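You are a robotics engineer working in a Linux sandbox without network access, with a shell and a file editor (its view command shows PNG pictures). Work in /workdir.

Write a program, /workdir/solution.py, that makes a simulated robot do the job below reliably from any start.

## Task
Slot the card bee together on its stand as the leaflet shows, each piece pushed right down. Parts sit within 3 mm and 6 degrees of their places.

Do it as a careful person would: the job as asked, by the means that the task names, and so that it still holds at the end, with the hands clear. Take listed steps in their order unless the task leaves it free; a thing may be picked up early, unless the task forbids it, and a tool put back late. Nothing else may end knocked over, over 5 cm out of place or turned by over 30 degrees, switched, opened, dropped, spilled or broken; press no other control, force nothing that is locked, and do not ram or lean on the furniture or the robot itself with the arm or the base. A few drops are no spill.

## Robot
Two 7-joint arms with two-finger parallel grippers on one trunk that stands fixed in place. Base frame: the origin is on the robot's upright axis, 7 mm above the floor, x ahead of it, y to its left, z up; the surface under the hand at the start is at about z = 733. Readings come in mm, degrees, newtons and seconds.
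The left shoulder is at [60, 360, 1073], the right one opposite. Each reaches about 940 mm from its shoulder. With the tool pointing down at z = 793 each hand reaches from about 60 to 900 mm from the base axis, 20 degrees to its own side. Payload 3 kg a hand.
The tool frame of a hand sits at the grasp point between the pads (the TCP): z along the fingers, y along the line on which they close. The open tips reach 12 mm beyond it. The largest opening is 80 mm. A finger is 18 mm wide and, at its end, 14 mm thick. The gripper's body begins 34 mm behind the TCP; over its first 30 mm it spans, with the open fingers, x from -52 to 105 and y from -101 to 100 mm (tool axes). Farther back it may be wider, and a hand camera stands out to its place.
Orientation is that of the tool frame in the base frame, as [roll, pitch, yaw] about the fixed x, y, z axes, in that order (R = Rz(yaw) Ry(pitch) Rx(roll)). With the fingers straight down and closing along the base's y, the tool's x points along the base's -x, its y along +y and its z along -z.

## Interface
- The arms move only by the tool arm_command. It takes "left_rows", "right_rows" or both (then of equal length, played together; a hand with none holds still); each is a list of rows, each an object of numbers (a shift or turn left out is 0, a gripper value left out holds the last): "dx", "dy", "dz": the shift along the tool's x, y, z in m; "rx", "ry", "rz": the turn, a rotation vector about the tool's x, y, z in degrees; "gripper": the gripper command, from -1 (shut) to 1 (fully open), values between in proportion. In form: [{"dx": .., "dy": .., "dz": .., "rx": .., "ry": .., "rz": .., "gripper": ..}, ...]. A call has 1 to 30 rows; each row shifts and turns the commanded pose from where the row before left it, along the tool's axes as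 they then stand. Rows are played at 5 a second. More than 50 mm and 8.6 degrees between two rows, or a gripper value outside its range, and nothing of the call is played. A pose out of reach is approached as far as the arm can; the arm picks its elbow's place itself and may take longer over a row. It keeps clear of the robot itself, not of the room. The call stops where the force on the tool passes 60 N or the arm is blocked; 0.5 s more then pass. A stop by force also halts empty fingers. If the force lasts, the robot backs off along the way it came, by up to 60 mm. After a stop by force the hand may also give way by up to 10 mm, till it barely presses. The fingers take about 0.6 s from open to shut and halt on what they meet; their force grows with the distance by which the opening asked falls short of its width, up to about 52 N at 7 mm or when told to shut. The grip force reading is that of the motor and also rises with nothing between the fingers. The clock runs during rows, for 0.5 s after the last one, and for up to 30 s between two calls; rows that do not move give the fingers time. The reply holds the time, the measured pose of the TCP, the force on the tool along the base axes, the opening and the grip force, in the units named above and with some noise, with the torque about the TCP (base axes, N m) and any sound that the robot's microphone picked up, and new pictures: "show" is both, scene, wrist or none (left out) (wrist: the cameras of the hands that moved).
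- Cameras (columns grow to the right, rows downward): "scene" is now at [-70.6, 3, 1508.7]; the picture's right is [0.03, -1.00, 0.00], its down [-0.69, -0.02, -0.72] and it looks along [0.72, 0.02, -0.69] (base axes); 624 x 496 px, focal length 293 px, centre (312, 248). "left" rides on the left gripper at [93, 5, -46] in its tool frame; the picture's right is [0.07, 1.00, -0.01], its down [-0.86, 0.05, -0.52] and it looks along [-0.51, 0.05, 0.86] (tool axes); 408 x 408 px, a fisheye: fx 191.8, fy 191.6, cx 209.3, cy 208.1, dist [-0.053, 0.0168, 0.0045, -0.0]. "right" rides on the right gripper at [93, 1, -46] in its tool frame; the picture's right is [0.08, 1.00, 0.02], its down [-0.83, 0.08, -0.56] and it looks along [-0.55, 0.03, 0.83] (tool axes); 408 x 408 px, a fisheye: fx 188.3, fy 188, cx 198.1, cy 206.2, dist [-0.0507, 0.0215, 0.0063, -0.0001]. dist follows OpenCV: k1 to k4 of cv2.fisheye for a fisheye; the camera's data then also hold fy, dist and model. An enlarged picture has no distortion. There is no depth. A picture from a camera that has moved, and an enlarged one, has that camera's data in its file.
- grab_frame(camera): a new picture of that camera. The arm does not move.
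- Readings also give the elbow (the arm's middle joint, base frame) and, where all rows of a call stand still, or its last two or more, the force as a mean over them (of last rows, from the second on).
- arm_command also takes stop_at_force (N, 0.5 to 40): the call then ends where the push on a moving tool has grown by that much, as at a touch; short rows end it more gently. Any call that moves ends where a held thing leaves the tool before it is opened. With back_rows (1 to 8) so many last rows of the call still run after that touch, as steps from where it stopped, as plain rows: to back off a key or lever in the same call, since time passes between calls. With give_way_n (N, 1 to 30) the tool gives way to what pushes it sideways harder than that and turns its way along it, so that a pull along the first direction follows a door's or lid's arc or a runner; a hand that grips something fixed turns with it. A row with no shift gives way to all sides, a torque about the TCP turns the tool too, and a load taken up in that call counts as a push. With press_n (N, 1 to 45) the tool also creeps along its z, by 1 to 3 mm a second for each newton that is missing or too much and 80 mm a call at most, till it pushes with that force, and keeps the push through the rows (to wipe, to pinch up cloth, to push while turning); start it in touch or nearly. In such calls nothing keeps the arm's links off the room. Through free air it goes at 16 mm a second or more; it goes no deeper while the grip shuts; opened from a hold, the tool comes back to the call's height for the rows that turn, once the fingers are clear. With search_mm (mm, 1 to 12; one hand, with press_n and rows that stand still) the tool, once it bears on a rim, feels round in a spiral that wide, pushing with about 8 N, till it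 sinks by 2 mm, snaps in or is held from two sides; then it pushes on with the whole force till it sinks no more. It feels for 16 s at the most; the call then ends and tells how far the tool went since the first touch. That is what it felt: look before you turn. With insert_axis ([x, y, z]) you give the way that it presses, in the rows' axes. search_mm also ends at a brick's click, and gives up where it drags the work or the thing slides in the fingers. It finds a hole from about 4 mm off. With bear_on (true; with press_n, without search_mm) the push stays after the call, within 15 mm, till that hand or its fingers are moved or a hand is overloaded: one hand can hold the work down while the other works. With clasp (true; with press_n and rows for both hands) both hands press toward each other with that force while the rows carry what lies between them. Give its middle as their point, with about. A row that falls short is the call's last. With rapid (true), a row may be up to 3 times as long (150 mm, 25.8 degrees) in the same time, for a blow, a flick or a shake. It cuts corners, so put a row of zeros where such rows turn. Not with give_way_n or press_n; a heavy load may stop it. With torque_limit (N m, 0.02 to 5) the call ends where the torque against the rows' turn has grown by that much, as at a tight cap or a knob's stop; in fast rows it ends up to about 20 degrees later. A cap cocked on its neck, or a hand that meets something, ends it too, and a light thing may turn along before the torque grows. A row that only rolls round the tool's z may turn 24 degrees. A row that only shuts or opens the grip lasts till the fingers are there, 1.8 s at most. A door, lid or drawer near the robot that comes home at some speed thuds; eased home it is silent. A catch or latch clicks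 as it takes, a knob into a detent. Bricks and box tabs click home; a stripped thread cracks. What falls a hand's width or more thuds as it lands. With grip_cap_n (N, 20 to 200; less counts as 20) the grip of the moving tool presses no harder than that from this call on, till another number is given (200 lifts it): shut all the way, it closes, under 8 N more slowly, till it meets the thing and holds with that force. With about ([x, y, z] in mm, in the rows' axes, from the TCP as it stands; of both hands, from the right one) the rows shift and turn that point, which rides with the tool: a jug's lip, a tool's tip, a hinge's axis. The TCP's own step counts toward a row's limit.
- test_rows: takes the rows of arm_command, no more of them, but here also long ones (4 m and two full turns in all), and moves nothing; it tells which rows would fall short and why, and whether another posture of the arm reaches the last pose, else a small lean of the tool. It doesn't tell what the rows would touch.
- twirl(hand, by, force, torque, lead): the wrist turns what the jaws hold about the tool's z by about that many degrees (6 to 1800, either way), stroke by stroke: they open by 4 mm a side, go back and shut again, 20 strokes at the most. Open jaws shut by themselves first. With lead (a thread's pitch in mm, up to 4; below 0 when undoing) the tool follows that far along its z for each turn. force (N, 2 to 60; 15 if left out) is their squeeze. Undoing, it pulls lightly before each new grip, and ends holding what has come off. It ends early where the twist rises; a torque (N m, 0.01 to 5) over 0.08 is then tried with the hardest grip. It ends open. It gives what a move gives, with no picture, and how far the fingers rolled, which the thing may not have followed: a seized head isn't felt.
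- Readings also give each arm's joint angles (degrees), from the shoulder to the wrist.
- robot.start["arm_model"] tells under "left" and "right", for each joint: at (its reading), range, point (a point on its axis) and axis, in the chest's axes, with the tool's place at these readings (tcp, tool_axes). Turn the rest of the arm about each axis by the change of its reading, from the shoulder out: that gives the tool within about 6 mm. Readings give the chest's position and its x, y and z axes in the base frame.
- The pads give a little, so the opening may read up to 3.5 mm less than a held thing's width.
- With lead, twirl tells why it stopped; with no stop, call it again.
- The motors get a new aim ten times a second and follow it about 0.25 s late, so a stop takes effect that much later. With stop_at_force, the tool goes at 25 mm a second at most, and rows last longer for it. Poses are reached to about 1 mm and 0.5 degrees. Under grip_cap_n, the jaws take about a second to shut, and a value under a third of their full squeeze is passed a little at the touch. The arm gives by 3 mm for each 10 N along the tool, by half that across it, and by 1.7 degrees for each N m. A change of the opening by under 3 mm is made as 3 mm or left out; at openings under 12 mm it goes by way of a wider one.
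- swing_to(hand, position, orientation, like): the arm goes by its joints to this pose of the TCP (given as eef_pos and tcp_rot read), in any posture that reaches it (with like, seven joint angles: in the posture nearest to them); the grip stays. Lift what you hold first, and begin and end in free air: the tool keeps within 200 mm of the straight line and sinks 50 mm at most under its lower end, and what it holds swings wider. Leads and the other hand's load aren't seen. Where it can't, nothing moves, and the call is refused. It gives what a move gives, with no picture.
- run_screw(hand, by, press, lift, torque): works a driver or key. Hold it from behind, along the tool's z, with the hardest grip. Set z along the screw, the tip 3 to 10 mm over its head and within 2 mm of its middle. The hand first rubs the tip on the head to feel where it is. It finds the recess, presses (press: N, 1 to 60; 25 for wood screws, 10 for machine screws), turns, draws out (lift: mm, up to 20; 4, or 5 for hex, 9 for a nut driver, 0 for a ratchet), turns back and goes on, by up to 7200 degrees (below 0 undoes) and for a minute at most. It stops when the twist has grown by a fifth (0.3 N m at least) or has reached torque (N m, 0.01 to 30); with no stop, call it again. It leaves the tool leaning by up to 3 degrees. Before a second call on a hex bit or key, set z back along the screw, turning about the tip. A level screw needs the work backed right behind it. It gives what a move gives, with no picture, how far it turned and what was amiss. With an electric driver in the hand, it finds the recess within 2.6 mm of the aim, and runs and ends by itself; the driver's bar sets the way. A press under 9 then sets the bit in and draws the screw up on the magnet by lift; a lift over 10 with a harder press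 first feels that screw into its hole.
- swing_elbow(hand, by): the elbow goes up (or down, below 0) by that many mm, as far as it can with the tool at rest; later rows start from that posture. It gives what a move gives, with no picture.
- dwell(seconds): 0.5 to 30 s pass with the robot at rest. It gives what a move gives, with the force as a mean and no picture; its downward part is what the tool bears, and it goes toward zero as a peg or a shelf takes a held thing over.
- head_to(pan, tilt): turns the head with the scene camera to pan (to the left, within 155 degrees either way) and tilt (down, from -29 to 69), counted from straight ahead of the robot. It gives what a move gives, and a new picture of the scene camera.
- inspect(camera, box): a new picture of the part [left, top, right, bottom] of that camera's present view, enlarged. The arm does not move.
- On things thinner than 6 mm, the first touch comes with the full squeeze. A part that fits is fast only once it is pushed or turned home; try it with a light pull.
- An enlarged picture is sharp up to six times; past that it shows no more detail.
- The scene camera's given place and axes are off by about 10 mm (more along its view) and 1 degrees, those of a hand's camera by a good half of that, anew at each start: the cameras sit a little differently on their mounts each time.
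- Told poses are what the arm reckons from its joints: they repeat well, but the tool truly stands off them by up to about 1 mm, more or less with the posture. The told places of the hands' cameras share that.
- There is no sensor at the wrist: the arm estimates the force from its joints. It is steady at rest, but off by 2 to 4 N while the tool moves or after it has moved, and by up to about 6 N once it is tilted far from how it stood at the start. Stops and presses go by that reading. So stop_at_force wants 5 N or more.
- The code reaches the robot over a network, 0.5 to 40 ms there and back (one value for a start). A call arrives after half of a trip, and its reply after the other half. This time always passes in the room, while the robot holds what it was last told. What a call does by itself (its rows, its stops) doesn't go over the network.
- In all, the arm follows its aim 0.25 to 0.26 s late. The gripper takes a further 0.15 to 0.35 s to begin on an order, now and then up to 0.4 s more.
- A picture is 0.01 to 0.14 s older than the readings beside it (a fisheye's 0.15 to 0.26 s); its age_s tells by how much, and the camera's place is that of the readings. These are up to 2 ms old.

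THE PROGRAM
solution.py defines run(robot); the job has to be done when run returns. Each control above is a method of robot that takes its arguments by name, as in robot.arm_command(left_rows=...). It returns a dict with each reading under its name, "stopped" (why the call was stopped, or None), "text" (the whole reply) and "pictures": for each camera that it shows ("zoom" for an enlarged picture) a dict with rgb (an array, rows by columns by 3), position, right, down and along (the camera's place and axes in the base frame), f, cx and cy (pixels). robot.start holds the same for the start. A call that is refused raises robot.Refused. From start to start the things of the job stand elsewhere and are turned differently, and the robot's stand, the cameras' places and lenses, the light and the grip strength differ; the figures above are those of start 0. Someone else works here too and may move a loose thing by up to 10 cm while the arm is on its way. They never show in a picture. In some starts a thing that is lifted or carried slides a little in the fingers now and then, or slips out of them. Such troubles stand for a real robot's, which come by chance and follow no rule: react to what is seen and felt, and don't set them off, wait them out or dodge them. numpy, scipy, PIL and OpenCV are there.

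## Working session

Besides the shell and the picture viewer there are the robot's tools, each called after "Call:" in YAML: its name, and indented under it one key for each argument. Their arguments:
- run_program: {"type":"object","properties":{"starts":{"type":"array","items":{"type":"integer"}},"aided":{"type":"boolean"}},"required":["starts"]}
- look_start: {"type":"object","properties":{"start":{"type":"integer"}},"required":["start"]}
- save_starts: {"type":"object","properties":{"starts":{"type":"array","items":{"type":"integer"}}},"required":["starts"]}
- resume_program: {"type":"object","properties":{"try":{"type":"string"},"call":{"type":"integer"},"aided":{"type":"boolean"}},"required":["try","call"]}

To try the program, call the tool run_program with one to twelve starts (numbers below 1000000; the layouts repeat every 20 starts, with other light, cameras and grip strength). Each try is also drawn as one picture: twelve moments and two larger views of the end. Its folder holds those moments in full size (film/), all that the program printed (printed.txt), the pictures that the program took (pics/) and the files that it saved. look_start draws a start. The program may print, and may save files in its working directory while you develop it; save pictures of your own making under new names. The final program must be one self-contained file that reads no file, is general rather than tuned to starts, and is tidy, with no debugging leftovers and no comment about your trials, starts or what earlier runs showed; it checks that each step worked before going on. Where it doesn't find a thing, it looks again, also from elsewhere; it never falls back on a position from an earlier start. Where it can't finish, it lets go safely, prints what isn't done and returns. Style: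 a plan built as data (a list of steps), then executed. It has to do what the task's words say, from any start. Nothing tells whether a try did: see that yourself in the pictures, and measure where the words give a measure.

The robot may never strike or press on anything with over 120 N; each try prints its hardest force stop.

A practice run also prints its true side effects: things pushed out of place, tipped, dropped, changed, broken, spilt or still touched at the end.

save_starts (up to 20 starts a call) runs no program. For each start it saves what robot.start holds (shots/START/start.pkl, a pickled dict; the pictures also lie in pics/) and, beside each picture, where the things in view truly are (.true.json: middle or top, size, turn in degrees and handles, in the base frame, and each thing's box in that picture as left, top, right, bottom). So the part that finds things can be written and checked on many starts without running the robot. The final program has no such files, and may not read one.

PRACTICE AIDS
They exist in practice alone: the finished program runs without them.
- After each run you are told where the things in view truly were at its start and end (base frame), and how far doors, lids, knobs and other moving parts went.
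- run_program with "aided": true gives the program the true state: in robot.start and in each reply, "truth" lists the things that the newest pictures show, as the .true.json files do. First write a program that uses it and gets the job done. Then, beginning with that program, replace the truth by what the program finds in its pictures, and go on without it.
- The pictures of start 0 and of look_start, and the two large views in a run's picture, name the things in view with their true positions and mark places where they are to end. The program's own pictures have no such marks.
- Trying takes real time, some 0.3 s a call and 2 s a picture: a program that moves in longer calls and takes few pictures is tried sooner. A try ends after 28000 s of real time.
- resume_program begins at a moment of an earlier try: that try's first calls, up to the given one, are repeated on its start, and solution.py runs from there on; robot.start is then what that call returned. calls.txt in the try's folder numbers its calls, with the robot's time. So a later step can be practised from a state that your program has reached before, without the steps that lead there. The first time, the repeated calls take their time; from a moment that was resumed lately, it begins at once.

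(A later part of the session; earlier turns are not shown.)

```bash
cd /workdir && wc -l src/* dev/*.py dev/*.sh && cat src/a_geometry.py src/b_vision.py
```

```text
   312 src/a_geometry.py
   347 src/b_vision.py
   116 src/c_robot.py
   400 src/d_scene.py
   296 src/e_handling.py
   380 src/f_job.py
   202 dev/aided1.py
    85 dev/base.py
    57 dev/harness.py
    26 dev/ld.py
     9 dev/mont.py
    16 dev/r2.py
    21 dev/rect.py
    84 dev/refine.py
    12 dev/sizes.py
    42 dev/sv.py
    21 dev/t_cards.py
    24 dev/t_col.py
    17 dev/t_edge.py
    24 dev/t_lay.py
    18 dev/t_pad.py
    15 dev/top.py
    20 dev/truths.py
     3 dev/lg.sh
     3 dev/mk.sh
  2550 total
"""Slots the card bee together on its stand, in the order of the leaflet.

The left arm builds; the right one sets out the stand and lends its camera as a second eye.
Every thing is found by fitting a model of its outline to the pictures. Cards are only ever held
by their faces: one that has fallen flat is slid over the table's edge and taken from there.
Lengths are in mm and angles in degrees; a pose is a 4 x 4 matrix. The job is the list PLAN at
the end of this file.
"""
import itertools
from collections import Counter, namedtuple

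import cv2
import numpy as np
from scipy.sparse.csgraph import dijkstra
from scipy.spatial.transform import Rotation


class Trouble(Exception):
    """A step did not work out."""


# ---------------------------------------------------------------------------- poses

UP = np.array([0.0, 0.0, 1.0])


def shift(x=0.0, y=0.0, z=0.0):
    pose = np.eye(4)
    pose[:3, 3] = x, y, z
    return pose


def turn(axis, degrees):
    pose = np.eye(4)
    pose[:3, :3] = Rotation.from_euler(axis, degrees, degrees=True).as_matrix()
    return pose


def turn_onto(start, end):
    """The least turn that takes one direction to another."""
    pose = np.eye(4)
    pose[:3, :3] = Rotation.align_vectors([end], [start])[0].as_matrix()
    return pose


def about(point, rotation):
    return shift(*point) @ rotation @ shift(*-point)


def poses_from(steps):
    """The pose for each row of three shifts and a rotation vector."""
    steps = np.asarray(steps, float)
    poses = np.zeros(steps.shape[:-1] + (4, 4))
    poses[..., :3, :3] = Rotation.from_rotvec(steps[..., 3:], degrees=True).as_matrix()
    poses[..., :3, 3] = steps[..., :3]
    poses[..., 3, 3] = 1
    return poses


def step_between(start, end):
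    """Shifts and rotation vector that lead from one pose to another, in the axes of the first."""
    step = np.linalg.inv(start) @ end
    return np.r_[step[:3, 3], Rotation.from_matrix(step[:3, :3]).as_rotvec(degrees=True)]


def poses_along(start, end, length, angle):
    """Poses on the straight way to `end`, no more than `length` and `angle` apart."""
    step = step_between(start, end)
    count = int(np.ceil(max(norm(step[:3]) / length, norm(step[3:]) / angle, 1)))
    return list(start @ poses_from(np.outer(np.arange(1, count + 1) / count, step)))


def moved(pose, points):
    return np.asarray(points, float) @ pose[:3, :3].T + pose[:3, 3]


def swept(poses, points):
    """The points as moved by each of the poses."""
    poses = np.asarray(poses)
    return points @ poses[:, :3, :3].transpose(0, 2, 1) + poses[:, None, :3, 3]


def norm(vectors):
    return np.linalg.norm(vectors, axis=-1)


def unit(vectors):
    return vectors / np.maximum(norm(vectors), 1e-9)[..., None]


def heading_of(vector):
    return np.degrees(np.arctan2(vector[1], vector[0]))


def angle_between(first, second):
    return np.degrees(np.arccos(np.clip(first @ second, -1, 1)))


def towards(heading):
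    return turn("z", heading)[:3, 0]


def wrapped(degrees):
    return (degrees + 180) % 360 - 180


# ---------------------------------------------------------------------------- shapes

TABLE, WOOD, GREEN, YELLOW, BLACK, RED, WHITE, RIM = range(8)
CUT = 255
CARD = 3.0

# Points on a shape's surface: the normal of their face, the way into that face, and its colour.
Marks = namedtuple("Marks", "points normals inward colours")


def marks(points, normal, inward, colour):
    return Marks(points, np.broadcast_to(normal, points.shape), np.broadcast_to(inward, points.shape),
                 np.broadcast_to(colour, len(points)))


def joined(several):
    return Marks(*(np.concatenate(column) for column in zip(*several)))


class Box:
    """A block between bounds in x, y and z."""

    def __init__(self, x, y, z, colour=WHITE, spacing=4.0):
        self.low, self.high = np.sort([x, y, z], axis=1).T.astype(float)
        edges, faces, axes = [], [], np.eye(3)
        middle, half = (self.low + self.high) / 2, (self.high - self.low) / 2

        def ticks(axis, step):
            count = max(2, round(2 * half[axis] / step))
            return np.outer((np.arange(count) + 0.5) / count * 2 - 1, half * axes[axis])

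        for (a, b, c), sign in itertools.product(itertools.permutations(range(3)), (-1, 1)):
            normal = sign * axes[a]
            centre = middle + half * normal
            for inward in (axes[b], -axes[b]):
                edges.append(marks(centre - half * inward + ticks(c, spacing), normal, inward, colour))
            if b < c:
                grid = ticks(b, 2 * spacing)[:, None] + ticks(c, 2 * spacing)
                faces.append(marks(centre + grid.reshape(-1, 3), normal, 0.0, colour))
        self.edges, self.faces = joined(edges), joined(faces)

    def distance(self, points):
        beyond = np.maximum(self.low - points, points - self.high)
        return norm(np.maximum(beyond, 0)) + np.minimum(beyond.max(axis=-1), 0)

    def crossing(self, eye, points):
        """The shares of the way at which the lines from `eye` to the points enter and leave the bounds."""
        rays = points - eye + 1e-9
        first, second = (self.low + 0.2 - eye) / rays, (self.high - 0.2 - eye) / rays
        return (np.maximum(np.minimum(first, second).max(axis=1), 0),
                np.minimum(np.maximum(first, second).min(axis=1), 1))

    def hit(self, eye, points):
        """The share of the way at which each line of sight is blocked; 1 where it is free."""
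        enter, leave = self.crossing(eye, points)
        return np.where(enter < leave, enter, 1.0)


class Card(Box):
    """A flat piece in the x-z plane, made by painting and cutting polygons in turn."""

    GRAIN = 0.125

    def __init__(self, layers):
        corners = np.vstack([polygon for _, polygon in layers])
        self.origin = corners.min(axis=0) - 4
        paint = np.full((np.ptp(corners, axis=0)[::-1] / self.GRAIN + 64).astype(int), CUT, np.uint8)
        for colour, polygon in layers:
            cv2.fillPoly(paint, [np.rint((polygon - self.origin) / self.GRAIN).astype(np.int32)], colour)
        solid = np.uint8(paint != CUT)
        self.field = self.GRAIN * (cv2.distanceTransform(1 - solid, cv2.DIST_L2, 5)
                                   - cv2.distanceTransform(solid, cv2.DIST_L2, 5))
        rows, columns = np.nonzero(self.field[::28, ::28] < -0.7)
        inner, inner_colours = self.lifted(np.c_[columns, rows] * 28), paint[rows * 28, columns * 28]
        rim, rim_inward = self.outline(solid)
        patches = [(colour, *self.outline(np.uint8(paint == colour))) for colour in np.unique(paint)[:-1]]
        edges, faces = [], []
        for normal in np.array([[0.0, 1, 0], [0.0, -1, 0]]):
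            offset = normal * CARD / 2
            edges.append(marks(rim + offset, -rim_inward, -normal, RIM))
            edges += [marks(points + offset, normal, inward, colour) for colour, points, inward in patches]
            faces.append(marks(inner + offset, normal, 0.0, inner_colours))
        self.edges, self.faces = joined(edges), joined(faces)
        self.low, self.high = self.edges.points.min(axis=0), self.edges.points.max(axis=0)

    def lifted(self, cells):
        return np.insert(cells * self.GRAIN + self.origin, 1, 0.0, axis=1)

    def outline(self, mask):
        """Points along the border of a mask, and the way into the mask at each."""
        points, along = [], []
        for contour in cv2.findContours(mask, cv2.RETR_LIST, cv2.CHAIN_APPROX_NONE)[0]:
            line = self.lifted(contour[:, 0])
            points.append(line[6::14])
            along.append((np.roll(line, -6, axis=0) - np.roll(line, 6, axis=0))[6::14])
        return np.vstack(points), unit(np.cross([0, 1, 0], np.vstack(along)))

    def flat_distance(self, points):
        cells = np.rint((points[..., ::2] - self.origin) / self.GRAIN).astype(int)
        inside = np.clip(cells, 0, np.array(self.field.shape[::-1]) - 1)
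        return self.field[inside[..., 1], inside[..., 0]] + norm(cells - inside) * self.GRAIN

    def distance(self, points):
        beyond = np.stack([self.flat_distance(points), np.abs(points[..., 1]) - CARD / 2], axis=-1)
        return norm(np.maximum(beyond, 0)) + np.minimum(beyond.max(axis=-1), 0)

    def hit(self, eye, points):
        enter, leave = self.crossing(eye, points)
        near = np.flatnonzero(enter < leave)
        shares = np.linspace(enter[near], leave[near], 12)[..., None]
        near = near[(self.flat_distance(eye + shares * (points[near] - eye)) < -0.3).any(axis=0)]
        result = np.ones(len(points))
        result[near] = enter[near]
        return result


class Shape:
    """Solids that are fast to each other."""

    def __init__(self, name, *solids):
        self.name, self.solids = name, solids
        self.edges = joined([solid.edges for solid in solids])
        self.faces = joined([solid.faces for solid in solids])
        points = np.vstack([self.edges.points, self.faces.points])
        self.skin = points[np.unique(np.rint(points / 2), axis=0, return_index=True)[1]]
        self.middle = self.faces.points.mean(axis=0)
        self.low, self.high = points.min(axis=0), points.max(axis=0)

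    def distance(self, points):
        return np.min([solid.distance(points) for solid in self.solids], axis=0)

    def hit(self, eye, points):
        return np.min([solid.hit(eye, points) for solid in self.solids], axis=0)


def oval(x, z, half_width, half_height):
    angles = np.radians(np.arange(0, 360, 3))
    return np.c_[x + half_width * np.cos(angles), z + half_height * np.sin(angles)]


def oblong(x0, x1, z0, z1):
    return np.array([(x0, z0), (x1, z0), (x1, z1), (x0, z1)], float)


def mirrored(half):
    return np.array(half + [(-x, z) for x, z in reversed(half)], float)


def slot(x, end, mouth):
    """The cut for an upright slot with a chamfered mouth."""
    out = np.sign(mouth - end)
    return CUT, mirrored([(1.8, end), (1.8, mouth - 4 * out), (5.8, mouth + 4 * out)]) + (x, 0)


def disc(name, colour, radius, *more):
    flat = -0.86 * radius
    return Shape(name, Card([(colour, np.maximum(oval(0, 0, radius, radius), (-radius, flat))),
                             slot(0, 0, flat), *more]))


def holder(x, y, length, across):
    """The rails and end blocks that hold one piece upright on the rack."""
    half = length / 2
    spans = [((-half - 3, half + 3), (side * 2.3, side * 6.1)) for side in (-1, 1)]
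    spans += [((side * half, side * (half + 3)), (-2.3, 2.3)) for side in (-1, 1)]
    return [Box(np.add(x, span[across]), np.add(y, span[1 - across]), (8, 20), WOOD, 5) for span in spans]


ABDOMEN, HEAD = oval(0, 0, 70, 27), oval(-89, 0, 26, 25)
TAB = np.array([(-32, 0), (-32, -59), (-30, -61), (6, -61), (8, -59), (8, 0)])
BODY = Shape("body", Card([
    (BLACK, ABDOMEN), (BLACK, HEAD), (BLACK, TAB), (BLACK, np.array([(66, -7), (87, 0), (66, 7)])),
    (GREEN, np.minimum(TAB, (8, -27))), (YELLOW, np.minimum(HEAD, (-67.5, 25))),
    *((YELLOW, np.clip(ABDOMEN, (x - 12, -25), (x + 12, 27))[np.abs(ABDOMEN[:, 0] - x) < 15]) for x in (-24, 24)),
    *(slot(x, 0, 27 * np.sqrt(1 - (x / 70) ** 2)) for x in (-48, -24, 0, 24, 48)), slot(-88, 12, 25)]))
LARGE_DISC = disc("large black disc", BLACK, 38, slot(-17, 22, 35), slot(17, 22, 35))
YELLOW_DISC = disc("yellow disc", YELLOW, 34)
SMALL_DISC = disc("small black disc", BLACK, 27)
FEELERS = Shape("feeler piece", Card([
    (RED, mirrored([(11, -12), (11, 18), (21.7, 42), (16.5, 43), (5.2, 18)])),
    (RED, oval(-19, 43, 7, 7)), (RED, oval(19, 43, 7, 7)), slot(0, 0, -12)]))
WING = Shape("wing", Card([
    (WHITE, mirrored([(13.5, -12), (13.5, 3.5), (25.5, 25.3)])), (WHITE, oval(0, 39, 29, 29)), slot(0, 0, -12)]))

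# What stands on the rack: the piece, where its holder is, the holder's length, and whether it runs along y.
STOCK = [(WING, -85, 35, 30, 0), (WING, 0, 35, 30, 0), (BODY, -10, 96, 42, 0), (FEELERS, 118, 10, 25, 1),
         (YELLOW_DISC, -15, -62, 62, 1), (YELLOW_DISC, 75, -62, 62, 1), (LARGE_DISC, -60, -62, 68, 1),
         (SMALL_DISC, -105, -62, 51, 1), (SMALL_DISC, 30, -62, 51, 1)]
BOARD = Box((-140, 140), (-117.5, 117.5), (1, 8), WOOD, 3)
RACK = Shape("rack", BOARD, *(box for _, *place in STOCK for box in holder(*place)))
STAND = Shape("stand", Box((-70, 70), (-45, 45), (1.5, 12.7), WOOD, 4),
              Box((-32.2, 32.2), (-13.8, 13.8), (14.5, 32), GREEN, 2))

# The table, reckoned from its front left corner; only the two edges that meet there are looked for.
SLAB = Shape("table", Box((0, 1000), (-2000, 0), (-400, 0), TABLE, 100))
SLAB.edges = joined([marks(np.linspace((0, 0, 0), (0, -1200, 0), 400), UP, (1.0, 0, 0), TABLE),
                     marks(np.linspace((0, 0, 0), (450, 0, 0), 150), UP, (0, -1.0, 0), TABLE)])

PAD = Shape("pad", Box((-8.8, 8.8), (0, 9.4), (-6.6, 8.7), BLACK, 0.7))
FINGER = Shape("finger", Box((-9, 9), (0, 14.5), (-7, 12), BLACK, 2), Box((-10, 10), (8, 18), (-9, -5), spacing=2),
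               Box((-10, 10), (10, 22), (-15, -9), spacing=2), Box((-10, 10), (12, 26), (-34, -15), spacing=2))
PALM = Shape("palm", Box((-23, 23), (-102, 102), (-60, -34), spacing=5),
             Box((-54, 34), (-102, 102), (-110, -56), spacing=8), Box((-55, 55), (-55, 55), (-260, -100), spacing=15),
             Box((72, 116), (-22, 26), (-85, -34), BLACK, 5), Box((30, 100), (-8, 12), (-125, -70), BLACK, 15))
LINK = Shape("arm", Box((-75, 75), (-75, 75), (-70, 200), WHITE, 100), Box((-75, 75), (-75, 75), (200, 470), BLACK, 100))
TIP = 12.0


# ---------------------------------------------------------------------------- what is where

class Frame:
    """A pose that rides on another frame, or stands in the base frame."""

    def __init__(self, parent=None, local=None):
        self.parent = parent
        self.local = np.eye(4) if local is None else local

    @property
    def pose(self):
        return self.local if self.parent is None else self.parent.pose @ self.local

    @property
    def place(self):
        return self.pose[:3, 3]

    def put(self, pose, parent):
        self.parent = parent
        self.local = pose if parent is None else np.linalg.inv(parent.pose) @ pose

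    def rides_on(self, frame):
        return self is frame or (self.parent is not None and self.parent.rides_on(frame))


class Size:
    """The factor by which things are larger than their shapes."""

    value = 1.0


class Part(Frame):
    """A thing in the room."""

    def __init__(self, shape, size=Size, parent=None, local=None):
< truncated lines 377-381 >
..., self.size.value))

    def inside(self, points):
        return moved(np.linalg.inv(self.pose), points) / self.size.value

    def distance(self, points):
        return self.shape.distance(self.inside(points)) * self.size.value

    def hit(self, eye, points):
        return self.shape.hit(self.inside(eye), self.inside(points))

    @property
    def middle(self):
        return self.outside(self.shape.middle)

    @property
    def skin(self):
        return self.outside(self.shape.skin)

    @property
    def upper_normal(self):
        """The normal of a card's upper face."""
        normal = self.pose[:3, 1]
        return normal if normal[2] >= 0 else -normal


# ---------------------------------------------------------------------------- pictures

# Each colour as logarithms, measured against the table: red to green, green to blue, brightness;
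# then how widely each of the three varies.
PALETTE = {
    TABLE: ((0.00, 0.00, -0.10), (0.022, 0.035, 0.30)),
    WOOD: ((0.30, 0.33, -0.40), (0.07, 0.15, 0.40)),
    GREEN: ((-0.52, 0.50, -0.50), (0.17, 0.16, 0.45)),
    YELLOW: ((0.32, 1.40, -0.42), (0.07, 0.45, 0.38)),
    BLACK: ((0.14, 0.00, -1.52), (0.07, 0.10, 0.30)),
    RED: ((1.05, 0.22, -1.30), (0.22, 0.30, 0.40)),
    WHITE: ((0.09, -0.04, 0.00), (0.04, 0.06, 0.28)),
    RIM: ((0.14, 0.02, -0.60), (0.06, 0.08, 0.55)),
}


def sample(image, pixels):
    """The image's values at these places (last axis: column, row); zero outside it."""
    flat = np.float32(pixels).reshape(-1, 2)
    padded = np.resize(flat, (len(flat) // 1024 + 1, 1024, 2))
    values = cv2.remap(image, padded, None, cv2.INTER_LINEAR)
    return values.reshape((-1,) + image.shape[2:])[:len(flat)].reshape(pixels.shape[:-1] + image.shape[2:])


def pixels_of(lens, local):
    """Where points, given in a camera's axes, show in its picture."""
    if lens.get("model") == "fisheye":
        angle = np.arctan2(norm(local[..., :2]), local[..., 2])
        flat = unit(local[..., :2]) * (angle * np.polyval([*lens["dist"][::-1], 1], angle ** 2))[..., None]
    else:
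        flat = local[..., :2] / np.maximum(local[..., 2:], 1.0)
    return flat * (lens["f"], lens.get("fy", lens["f"])) + (lens["cx"], lens["cy"])


def camera_pose(picture):
    pose = shift(*picture["position"])
    pose[:3, :3] = Rotation.from_matrix(np.c_[picture["right"], picture["down"], picture["along"]]).as_matrix()
    return pose


class Camera:
    """What is learnt about one camera: how it sits on its mount, and how the table looks to it."""

    def __init__(self):
        self.mount = Frame()
        self.table_tint = np.array([-0.06, 0.12, 5.0])


class View:
    """One picture, with the hands as they stood; `stance` is the error of the arm that held the camera."""

    def __init__(self, picture, camera, hands, things, table_points):
        self.lens, self.camera, self.hands, self.stance = picture, camera, hands, Frame()
        self.told = camera_pose(picture)
        self.image = cv2.GaussianBlur(np.float32(picture["rgb"]), (0, 0), 0.7) + 8
        self.extent = np.array(self.image.shape[1::-1])
        self.colours = self.classify(table_points[self.shows(table_points, things + hands)])

    @property
    def pose(self):
        return self.stance.local @ self.told @ self.camera.mount.local

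    @property
    def eye(self):
        return self.pose[:3, 3]

    def pixels(self, points):
        return pixels_of(self.lens, moved(np.linalg.inv(self.pose), points))

    def frames(self, pixels):
        return ((pixels > 3) & (pixels < self.extent - 4)).all(axis=-1)

    def shows(self, points, things):
        """Which of the points are in the picture and behind none of the things."""
        seen = self.frames(self.pixels(points))
        for thing in things:
            seen[seen] = thing.hit(self.eye, points[seen]) == 1
        return seen

    def classify(self, bare_points):
        """For each colour, a map of how likely each pixel has it; the bare table sets the balance."""
        red, green, blue = cv2.split(np.log(self.image))
        tints = cv2.merge([red - green, green - blue, green])
        bare = sample(tints, self.pixels(bare_points))
        bare = bare[(np.abs(bare - self.camera.table_tint) < (0.15, 0.25, 0.7)).all(axis=1)]
        if len(bare) > 15:
            crowding = (np.abs(bare[:, None, :2] - bare[::len(bare) // 200 + 1, :2]) < 0.02).all(axis=2).sum(axis=1)
            self.camera.table_tint = np.median(bare[crowding >= np.median(crowding)], axis=0)
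        tints -= np.float32(self.camera.table_tint)
        odds = np.array([(1 + (((tints - mean) / spread) ** 2).sum(axis=-1) / 6) ** -4.5 / spread.prod()
                         for mean, spread in np.float32(list(PALETTE.values()))])
        chances = odds / (odds[:RIM].sum(axis=0) + 1e-4)
        chances[RIM] = odds[RIM] / (odds[[RIM, WOOD, GREEN, YELLOW, RED]].sum(axis=0) + 0.2 * odds[TABLE] + 1e-4)
        return chances

    def colour_at(self, colours, pixels):
        cells = np.clip(np.rint(pixels).astype(int), 0, self.extent - 1)
        return self.colours[colours, cells[..., 1], cells[..., 0]]


# ---------------------------------------------------------------------------- fitting outlines

# Edge points of a part in one view: the pixels by which each moves across its edge per mm of each
# base axis, and the offsets and strengths of the picture's edges nearby.
Matches = namedtuple("Matches", "part view points gains offsets strengths")


def match_edges(part, view, things, reach):
    """Looks for the picture's edges within `reach` mm of the part's visible edges."""
    edges, axes = part.shape.edges, part.pose[:3, :3]
    points, normals = part.outside(edges.points), edges.normals @ axes.T
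    keep = (unit(view.eye - points) * normals).sum(axis=1) > 0.2
    keep[keep] = view.shows(points[keep] + 0.3 * normals[keep], things)
    points, normals, colours = points[keep], normals[keep], edges.colours[keep]
    inward = edges.inward[keep] @ axes.T
    pixels = view.pixels(points)
    slopes = (view.pixels(points[:, None] + 0.01 * np.eye(3)) - pixels[:, None]) / 0.01
    along = unit(np.einsum("nij,ni->nj", slopes, np.cross(normals, inward)))
    across = along[:, ::-1] * (1, -1)
    across *= -np.sign(np.einsum("nij,ni,nj->n", slopes, inward, across))[:, None]
    gains = np.einsum("nij,nj->ni", slopes, across)

    half = int(np.clip(reach * norm(gains).max(initial=0), 5, 70)) + 3
    steps = np.arange(-half, half + 1.0)
    lines = pixels[:, None] + steps[:, None] * across[:, None]
    profile = sum(sample(view.image, lines + side * along[:, None]) for side in (-1.5, 0, 1.5)) / 3
    contrast = norm(profile[:, 2:] - profile[:, :-2]) * view.frames(lines[:, 1:-1])
    before, peak, after = contrast[:, :-2], contrast[:, 1:-1], contrast[:, 2:]
    strengths = ((peak > before) & (peak >= after)) * peak ** 2 / (peak ** 2 + (3 + 0.05 * norm(profile[:, 2:-2])) ** 2)
    offsets = steps[2:-2] + np.clip((after - before) / (2 * (2 * peak - before - after) + 1e-9), -0.5, 0.5)
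    own = view.colour_at(colours[:, None], lines)
    strengths *= 0.15 + 0.85 * own[:, :-4] * (1 - 0.5 * own[:, 4:])
    best = np.argsort(-strengths, axis=1)[:, :5]
    return Matches(part, view, points, gains,
                   np.take_along_axis(offsets, best, 1), np.take_along_axis(strengths, best, 1))


def leverage(found, frame):
    """How far the matched points move across their edges for each shift and turn of the frame."""
    if isinstance(frame, Size):
        return (found.gains * (found.points - found.part.place)).sum(1, keepdims=True) * (found.part.size is frame)
    sign, pose = float(found.part.rides_on(frame)), frame.pose
    if frame is found.view.camera.mount:
        sign, pose = -1.0, found.view.pose
    elif frame is found.view.stance:
        sign = -1.0
    arms = np.radians(np.cross(found.points - pose[:3, 3], found.gains))
    return sign * np.hstack([found.gains @ pose[:3, :3], arms @ pose[:3, :3]])


def best_change(levers, offsets, strengths, done, starts):
    """The change, in units of its spread, that lays most model edges on picture edges."""
    levers, offsets, strengths = np.float32(levers), np.float32(offsets), np.float32(strengths)

    def weigh(changes, blur):
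        misses = offsets - (np.float32(changes) @ levers.T)[..., None]
        weights = strengths * np.exp(-np.minimum(0.5 * (misses / blur) ** 2, 20))
        total = weights.sum(axis=-1) + 0.1
        merit = 0.3 * np.log(total).sum(axis=-1) - 0.5 * ((changes + done) ** 2).sum(axis=-1)
        return merit, 1 - 0.1 / total, (weights * misses).sum(axis=-1) / total

    changes = starts
    widest = max(1.5, np.abs(offsets).max(initial=0) / 4)
    for blur, keep in ((8.0, 24), (4.0, 20), (2.5, 14), (1.5, 8), (0.8, 4)):
        if blur > widest:
            continue
        changes = changes[np.argsort(-weigh(changes, blur)[0])[:keep]]
        for _ in range(4):
            _, trust, pull = weigh(changes, blur)
            stiffness = 0.3 / blur ** 2 * (levers.T * trust[:, None]) @ levers + np.eye(len(done))
            force = 0.3 / blur ** 2 * pull @ levers - changes - done
            changes = changes + np.linalg.solve(stiffness, force[..., None])[..., 0]
    return changes[np.argmax(weigh(changes, 0.8)[0])]


def fit(sights, free, things, reach, tries=200):
    """Moves the free frames, each within its spreads, till the parts' edges lie on those of the views."""
    free = {frame: np.atleast_1d(spread).astype(float) for frame, spread in free.items()}
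    spreads = np.concatenate(list(free.values()))
    used = spreads > 0
    done = np.zeros(used.sum())
    for starts, span in ((tries, reach), (1, 1.0)):
        found = [match_edges(part, view, things + view.hands, span) for part, view in sights]
        levers = np.vstack([np.hstack([leverage(one, frame) for frame in free]) for one in found]) * spreads
        guesses = np.random.default_rng(0).normal(size=(starts, len(done))) * np.linspace(0, 1.2, starts)[:, None]
        change = np.zeros(len(spreads))
        change[used] = best_change(levers[:, used], np.vstack([one.offsets for one in found]),
                                   np.vstack([one.strengths for one in found]), done, guesses)
        done += change[used]
        for frame, step in zip(free, np.split(change * spreads, np.cumsum([len(s) for s in free.values()]))):
            if isinstance(frame, Size):
                frame.value *= 1 + step[0]
            else:
                frame.local = frame.local @ poses_from(step)


def agreement(part, views, things):
    """The share of the part's visible edges that the views bear out."""
    found = [match_edges(part, view, things + view.hands, 0) for view in views]
    borne = np.concatenate([((np.abs(one.offsets) < np.maximum(1.3, 0.4 * norm(one.gains))[:, None])
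                             * np.minimum(one.strengths / 0.3, 1)).max(axis=1) for one in found])
    return borne.sum() / (len(borne) + 5)


def colour_share(part, views, things):
    """The share of the part's visible faces that has the right colour in the views."""
    faces = part.shape.faces
    points, normals = part.outside(faces.points), faces.normals @ part.pose[:3, :3].T
    right, total = 3.75, 5.0
    for view in views:
        weights = (unit(view.eye - points) * normals).sum(axis=1) - 0.25
        seen = weights > 0
        seen[seen] = view.shows(points[seen] + 0.3 * normals[seen], things + view.hands)
        right += weights[seen] @ (view.colour_at(faces.colours[seen], view.pixels(points[seen])) > 0.2)
        total += weights[seen].sum()
    return right / total


# ---------------------------------------------------------------------------- searching by colour

class Evidence:
    """What a view says for and against a new thing of each colour, given the things already known."""

    CELL = 3

    def __init__(self, view, things):
        self.view = view
        lens, size = view.lens, view.extent // self.CELL
        self.maps = np.array([cv2.resize(2 * chance - 1, size, interpolation=cv2.INTER_AREA)
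                              for chance in view.colours])
        columns, rows = np.meshgrid(*((np.arange(count) + 0.5) * self.CELL - 0.5 for count in size))
        rays = unit(np.dstack([columns - lens["cx"], rows - lens["cy"], np.full(rows.shape, lens["f"])]))
        ends = moved(view.pose, 3000 * rays.reshape(-1, 3))
        self.depth = np.full(rows.shape, 3000.0)
        for thing in things + view.hands:
            depth = 3000 * thing.hit(view.eye, ends).reshape(rows.shape)
            self.depth = np.minimum(self.depth, depth)
            for colour in np.unique(thing.shape.faces.colours):
                self.maps[colour][depth < 3000] = np.minimum(self.maps[colour][depth < 3000], 0)

    def score(self, faces, poses):
        """For each pose, the share of the faces that shows in the right colour, less that in a wrong one."""
        local = np.float32(np.linalg.inv(self.view.pose) @ poses)
        axes = local[:, :3, :3].transpose(0, 2, 1)
        points = np.float32(faces.points) @ axes + local[:, None, :3, 3]
        depth = norm(points)
        facing = np.maximum(-(np.float32(faces.normals) @ axes * points).sum(axis=-1) / depth, 0)
        pixels = pixels_of(self.view.lens, points)
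        inside = self.view.frames(pixels)
        columns, rows = np.moveaxis(np.int32(pixels * inside[..., None] / self.CELL), -1, 0)
        seen = inside & (depth < self.depth[rows, columns] + 3)
        return (self.maps[faces.colours, rows, columns] * facing * seen).mean(axis=1)


def search(part, evidence, guesses, spread, count=3):
    """The poses near the guesses, best first and apart from each other, that suit the colours best."""
    random = np.random.default_rng(0)
    order = random.permutation(len(part.shape.faces.points))
    faces = Marks(*(column[order] for column in part.shape.faces))
    faces = faces._replace(points=faces.points * part.size.value)
    centre = shift(*part.shape.middle * part.size.value)
    corners = np.c_[faces.points[:12], np.ones(12)].T

    def ranked(poses, points, keep):
        some = Marks(*(column[:points] for column in faces))
        return poses[np.argsort(-sum(one.score(some, poses) for one in evidence))[:keep]]

    def apart(poses, gap, keep):
        chosen = []
        while len(poses) and len(chosen) < keep:
            chosen.append(poses[0])
            poses = poses[np.linalg.norm((poses - poses[0]) @ corners, axis=1).mean(axis=1) > gap]
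        return np.array(chosen)

    poses = apart(ranked(guesses, 80, 400), 10, 6 * count)
    for share in (1.0, 0.7, 0.5, 0.35, 0.25, 0.15):
        steps = poses_from(random.normal(size=(60, 6)) * np.multiply(spread, share) * (np.arange(60) > 0)[:, None])
        poses = (poses[:, None] @ centre @ steps @ np.linalg.inv(centre)).reshape(-1, 4, 4)
        poses = apart(ranked(poses, 300, len(poses)), 6, max(count, round(6 * count * share)))
    return poses[:count]
```

```bash
cd /workdir && cat src/c_robot.py dev/harness.py dev/mk.sh dev/lg.sh
```

```text
# ---------------------------------------------------------------------------- the arms

REACH = 778.0


def pointing_down(place, heading):
    """The tool pose with the fingers straight down and the hand's camera towards `heading`."""
    return shift(*place) @ turn("z", heading) @ turn("x", 180)


def hand_heading(pose):
    return heading_of(pose[:3, 0] + np.cross(UP, pose[:3, 1]))


def hand_tilt(pose):
    return angle_between(pose[:3, 2], -UP)


def hand_parts(pose, opening):
    fingers = [Part(FINGER, local=pose @ turn("z", side) @ shift(y=opening / 2)) for side in (0, 180)]
    return fingers + [Part(PALM, local=pose)]


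class Arm:
    """One arm. Every move starts from the measured pose, so errors do not add up."""

    def __init__(self, robot, name):
        self.robot, self.name = robot, name
        self.side = 1 if name == "left" else -1
        self.shoulder = np.array([60.0, 360.0 * self.side, 1073.0])
        self.tool = Frame()
        self.read(robot.start)
        self.lens = robot.start["pictures"][name]
        self.camera_in_tool = np.linalg.inv(self.tool.pose) @ camera_pose(self.lens)

    def read(self, reply):
        self.tool.local = shift(*reply[self.name + "_eef_pos"]) @ turn("xyz", reply[self.name + "_tcp_rot"])
        self.opening = reply[self.name + "_grip_width"]
        self.force = np.array(reply[self.name + "_ft_force"])
        self.elbow = np.array(reply[self.name + "_elbow"])

    @property
    def parts(self):
        """The two fingers, the palm and the links, as they stand now."""
        ends = self.shoulder, moved(self.tool.pose, (0, 0, -210))
        return hand_parts(self.tool.pose, self.opening) + [
            Part(LINK, local=shift(*self.elbow) @ turn_onto(UP, end - self.elbow)) for end in ends]

    def play(self, rows, **options):
        """Plays the rows; False if they were stopped."""
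        for first in range(0, len(rows), 30):
            reply = self.robot.arm_command(**{self.name + "_rows": rows[first:first + 30]}, **options)
            self.read(reply)
            if reply["stopped"]:
                return False
        return True

    def poses_between(self, start, end, pace, twist):
        """Poses on the straight way to `end`, turning the way round that the wrist allows."""
        swing = self.wrist_turn(end) - self.wrist_turn(start) + self.bearing(end) - self.bearing(start)
        if abs(swing) < 120:
            return poses_along(start, end, pace, twist)
        halfway = shift(*(end - start)[:3, 3] / 2) @ about(start[:3, 3], turn("z", swing / 2)) @ start
        return poses_along(start, halfway, pace, twist) + poses_along(halfway, end, pace, twist)

    def rows_through(self, waypoints, pace, twist):
        poses = [self.tool.pose]
        for waypoint in waypoints:
            poses += self.poses_between(poses[-1], waypoint, pace, twist)
        steps = [step_between(*pair) / (1000, 1000, 1000, 1, 1, 1) for pair in itertools.pairwise(poses)]
        return [dict(zip(("dx", "dy", "dz", "rx", "ry", "rz"), step.tolist())) for step in steps]

    def move(self, *waypoints, pace=40.0, twist=8.0, **options):
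        """Moves through the poses by `pace` mm and `twist` degrees a row; False if it was stopped."""
        return self.play(self.rows_through(waypoints, pace, twist), **options)

    def go(self, *waypoints, **options):
        """Moves where nothing should stop the arm."""
        if not self.move(*waypoints, **options):
            raise Trouble(f"the {self.name} arm was stopped on its way")
        if norm(self.tool.place - waypoints[-1][:3, 3]) > 12:
            raise Trouble(f"the {self.name} arm fell short of its aim")

    def rise(self, height, pace):
        self.go(shift(z=height) @ self.tool.pose, pace=pace)

    def settle(self, pose, within=(0.35, 0.35, 0.8)):
        """Corrects what is left of a move."""
        for _ in range(4):
            miss = np.abs(step_between(self.tool.pose, pose))
            if (miss[:3] < within).all() and miss[3:].max() < 0.6:
                return
            self.go(pose, pace=5)

    def grip(self, opening, **options):
        if not opening or abs(opening - self.opening) > 1:
            self.play([{"gripper": opening / 40 - 1}], **options)

    def bearing(self, pose):
        return heading_of(pose[:3, 3] - self.shoulder)

    def wrist_turn(self, pose):
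        """How far the wrist is turned from the middle of its range with the tool at this pose."""
        return wrapped(hand_heading(pose) - self.bearing(pose) - (180 - 45 * self.side))

    def distance_to(self, place):
        return norm((place - self.shoulder)[..., :2])

    def reaches(self, pose):
        return 270 < self.distance_to(moved(pose, (0, 0, -210))) < REACH + 15 and abs(self.wrist_turn(pose)) < 150

    def could_follow(self, waypoints):
        rows = self.rows_through(waypoints, 2000, 90)
        return "short" not in self.robot.test_rows(**{self.name + "_rows": rows})["text"]


# ======================= dev harness
import pickle, time, traceback, os, copy
np.set_printoptions(precision=1, suppress=True, linewidth=200, legacy='1.25')
class G: log=None; b=None; n=0; calls=0; truth={}; t0=time.time(); clock=0
def _draw(view, things, sc):
    im=cv2.resize(view.lens['rgb'],None,fx=sc,fy=sc,interpolation=cv2.INTER_CUBIC)
    for p in things:
        m=match_edges(p,view,things+view.hands,0)
        ok=((np.abs(m.offsets)<np.maximum(1.3,.4*norm(m.gains))[:,None])*m.strengths).max(axis=1,initial=0)>0.2
        for (u,v),o in zip((view.pixels(m.points)+.5)*sc-.5,ok):
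            cv2.circle(im,(int(u*16),int(v*16)),8,(0,255,255) if o else (255,0,255),-1,cv2.LINE_AA,4)
    return im
def DEBUG(*a, views=None, extra=()):
    if G.log is None: G.log=open('log.txt','w')
    if views:
        G.n+=1; a+=(f'[d{G.n:03d}]',)
        cv2.imwrite(f'd{G.n:03d}.jpg',np.hstack([_draw(v,G.b.with_things(list(extra)),700/v.extent[1])[:700] for v in views])[...,::-1])
    print(f'{G.calls}|{time.time()-G.t0:.0f}s',*a,file=G.log,flush=True)
def STEP(b,title,done,troubled):
    G.b=b; DEBUG('=====',title,'(recover)'*troubled); b.done_=[PLAN.index(x) for x in done]; SAVE(b)
def LOAD(robot,path):
    b=Builder.__new__(Builder); b.__dict__.update(_U(open(path,'rb')).load()); G.b=b
    for a in b.arms: a.play([{}])
    return b,{PLAN[i] for i in b.done_}
class _P(pickle.Pickler):
    def persistent_id(s,o):
        if isinstance(o,Spy): return 'robot'
        if isinstance(o,(Shape,type)):
            for k,v in globals().items():
                if v is o and k!='Rotation': return k
class _U(pickle.Unpickler):
    def persistent_load(s,k): return G.robot if k=='robot' else PLAN[k][-1] if isinstance(k,int) else globals()[k]
def SAVE(b):
    d={k:v for k,v in b.__dict__.items() if k!='first_view'}
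    _P(open(f'state{G.calls}.pkl','wb')).dump(d)
class Spy:
    def __init__(s,r): s.r=r; s.start=r.start; s.Refused=r.Refused
    def __getattr__(s,n):
        def f(**k):
            try: r=getattr(s.r,n)(**k)
            except s.Refused as e: DEBUG('REFUSED',n,e); raise
            finally: G.calls+=1
            x=[l for l in r['text'].split('\n') if not l.startswith(('right','left','chest','head','clock')) and 'of its own' not in l and 'stops so far' not in l]
            if (r.get('stopped') or 'heard' in r['text'] or 'short by' in r['text']) and n!='test_rows':
                h='left' if 'left_rows' in k or k.get('hand')=='left' else 'right'
                DEBUG('  !',n,{a:b for a,b in k.items() if 'rows' not in a},' '.join(x)[:170],r.get(h+'_eef_pos'),r.get(h+'_ft_force'),r.get(h+'_grip_width'))
            return r
        return f
_run=run
def run(robot):
    G.robot=Spy(robot); G.t0=time.time()
    try: (MAIN if 'MAIN' in globals() else _run)(G.robot)
    except Exception: print(traceback.format_exc()[-700:]); DEBUG(traceback.format_exc())
    if G.b:
        SAVE(G.b); DEBUG('END k',round(G.b.size.value,3),'z',G.b.table.place[2].round(1),'slab',G.b.slab.place,heading_of(G.b.slab.pose[:,0]).round(1),'cpu',round(time.process_time()))
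#!/bin/sh
# dev build: sources + harness + optional test main
cd /workdir && cat src/?_*.py dev/harness.py $@ > solution.py && python -c "import solution"
#!/bin/sh
# brief log: lg.sh RUN [from-call] [to-call]
grep -vE "sight \[|seated|home |take |  bee |route|=====.*[^)]$| post " /workdir/runs/$1/log.txt | awk -F'|' -v a=${2:-0} -v b=${3:-99999} '$1>=a && $1<=b' | sed 's/; the commanded pose[^[]*/ /; s/stops so far: [0-9]*, the hardest at//; s/  */ /g; s/\.0,/,/g' | cut -c1-180
```

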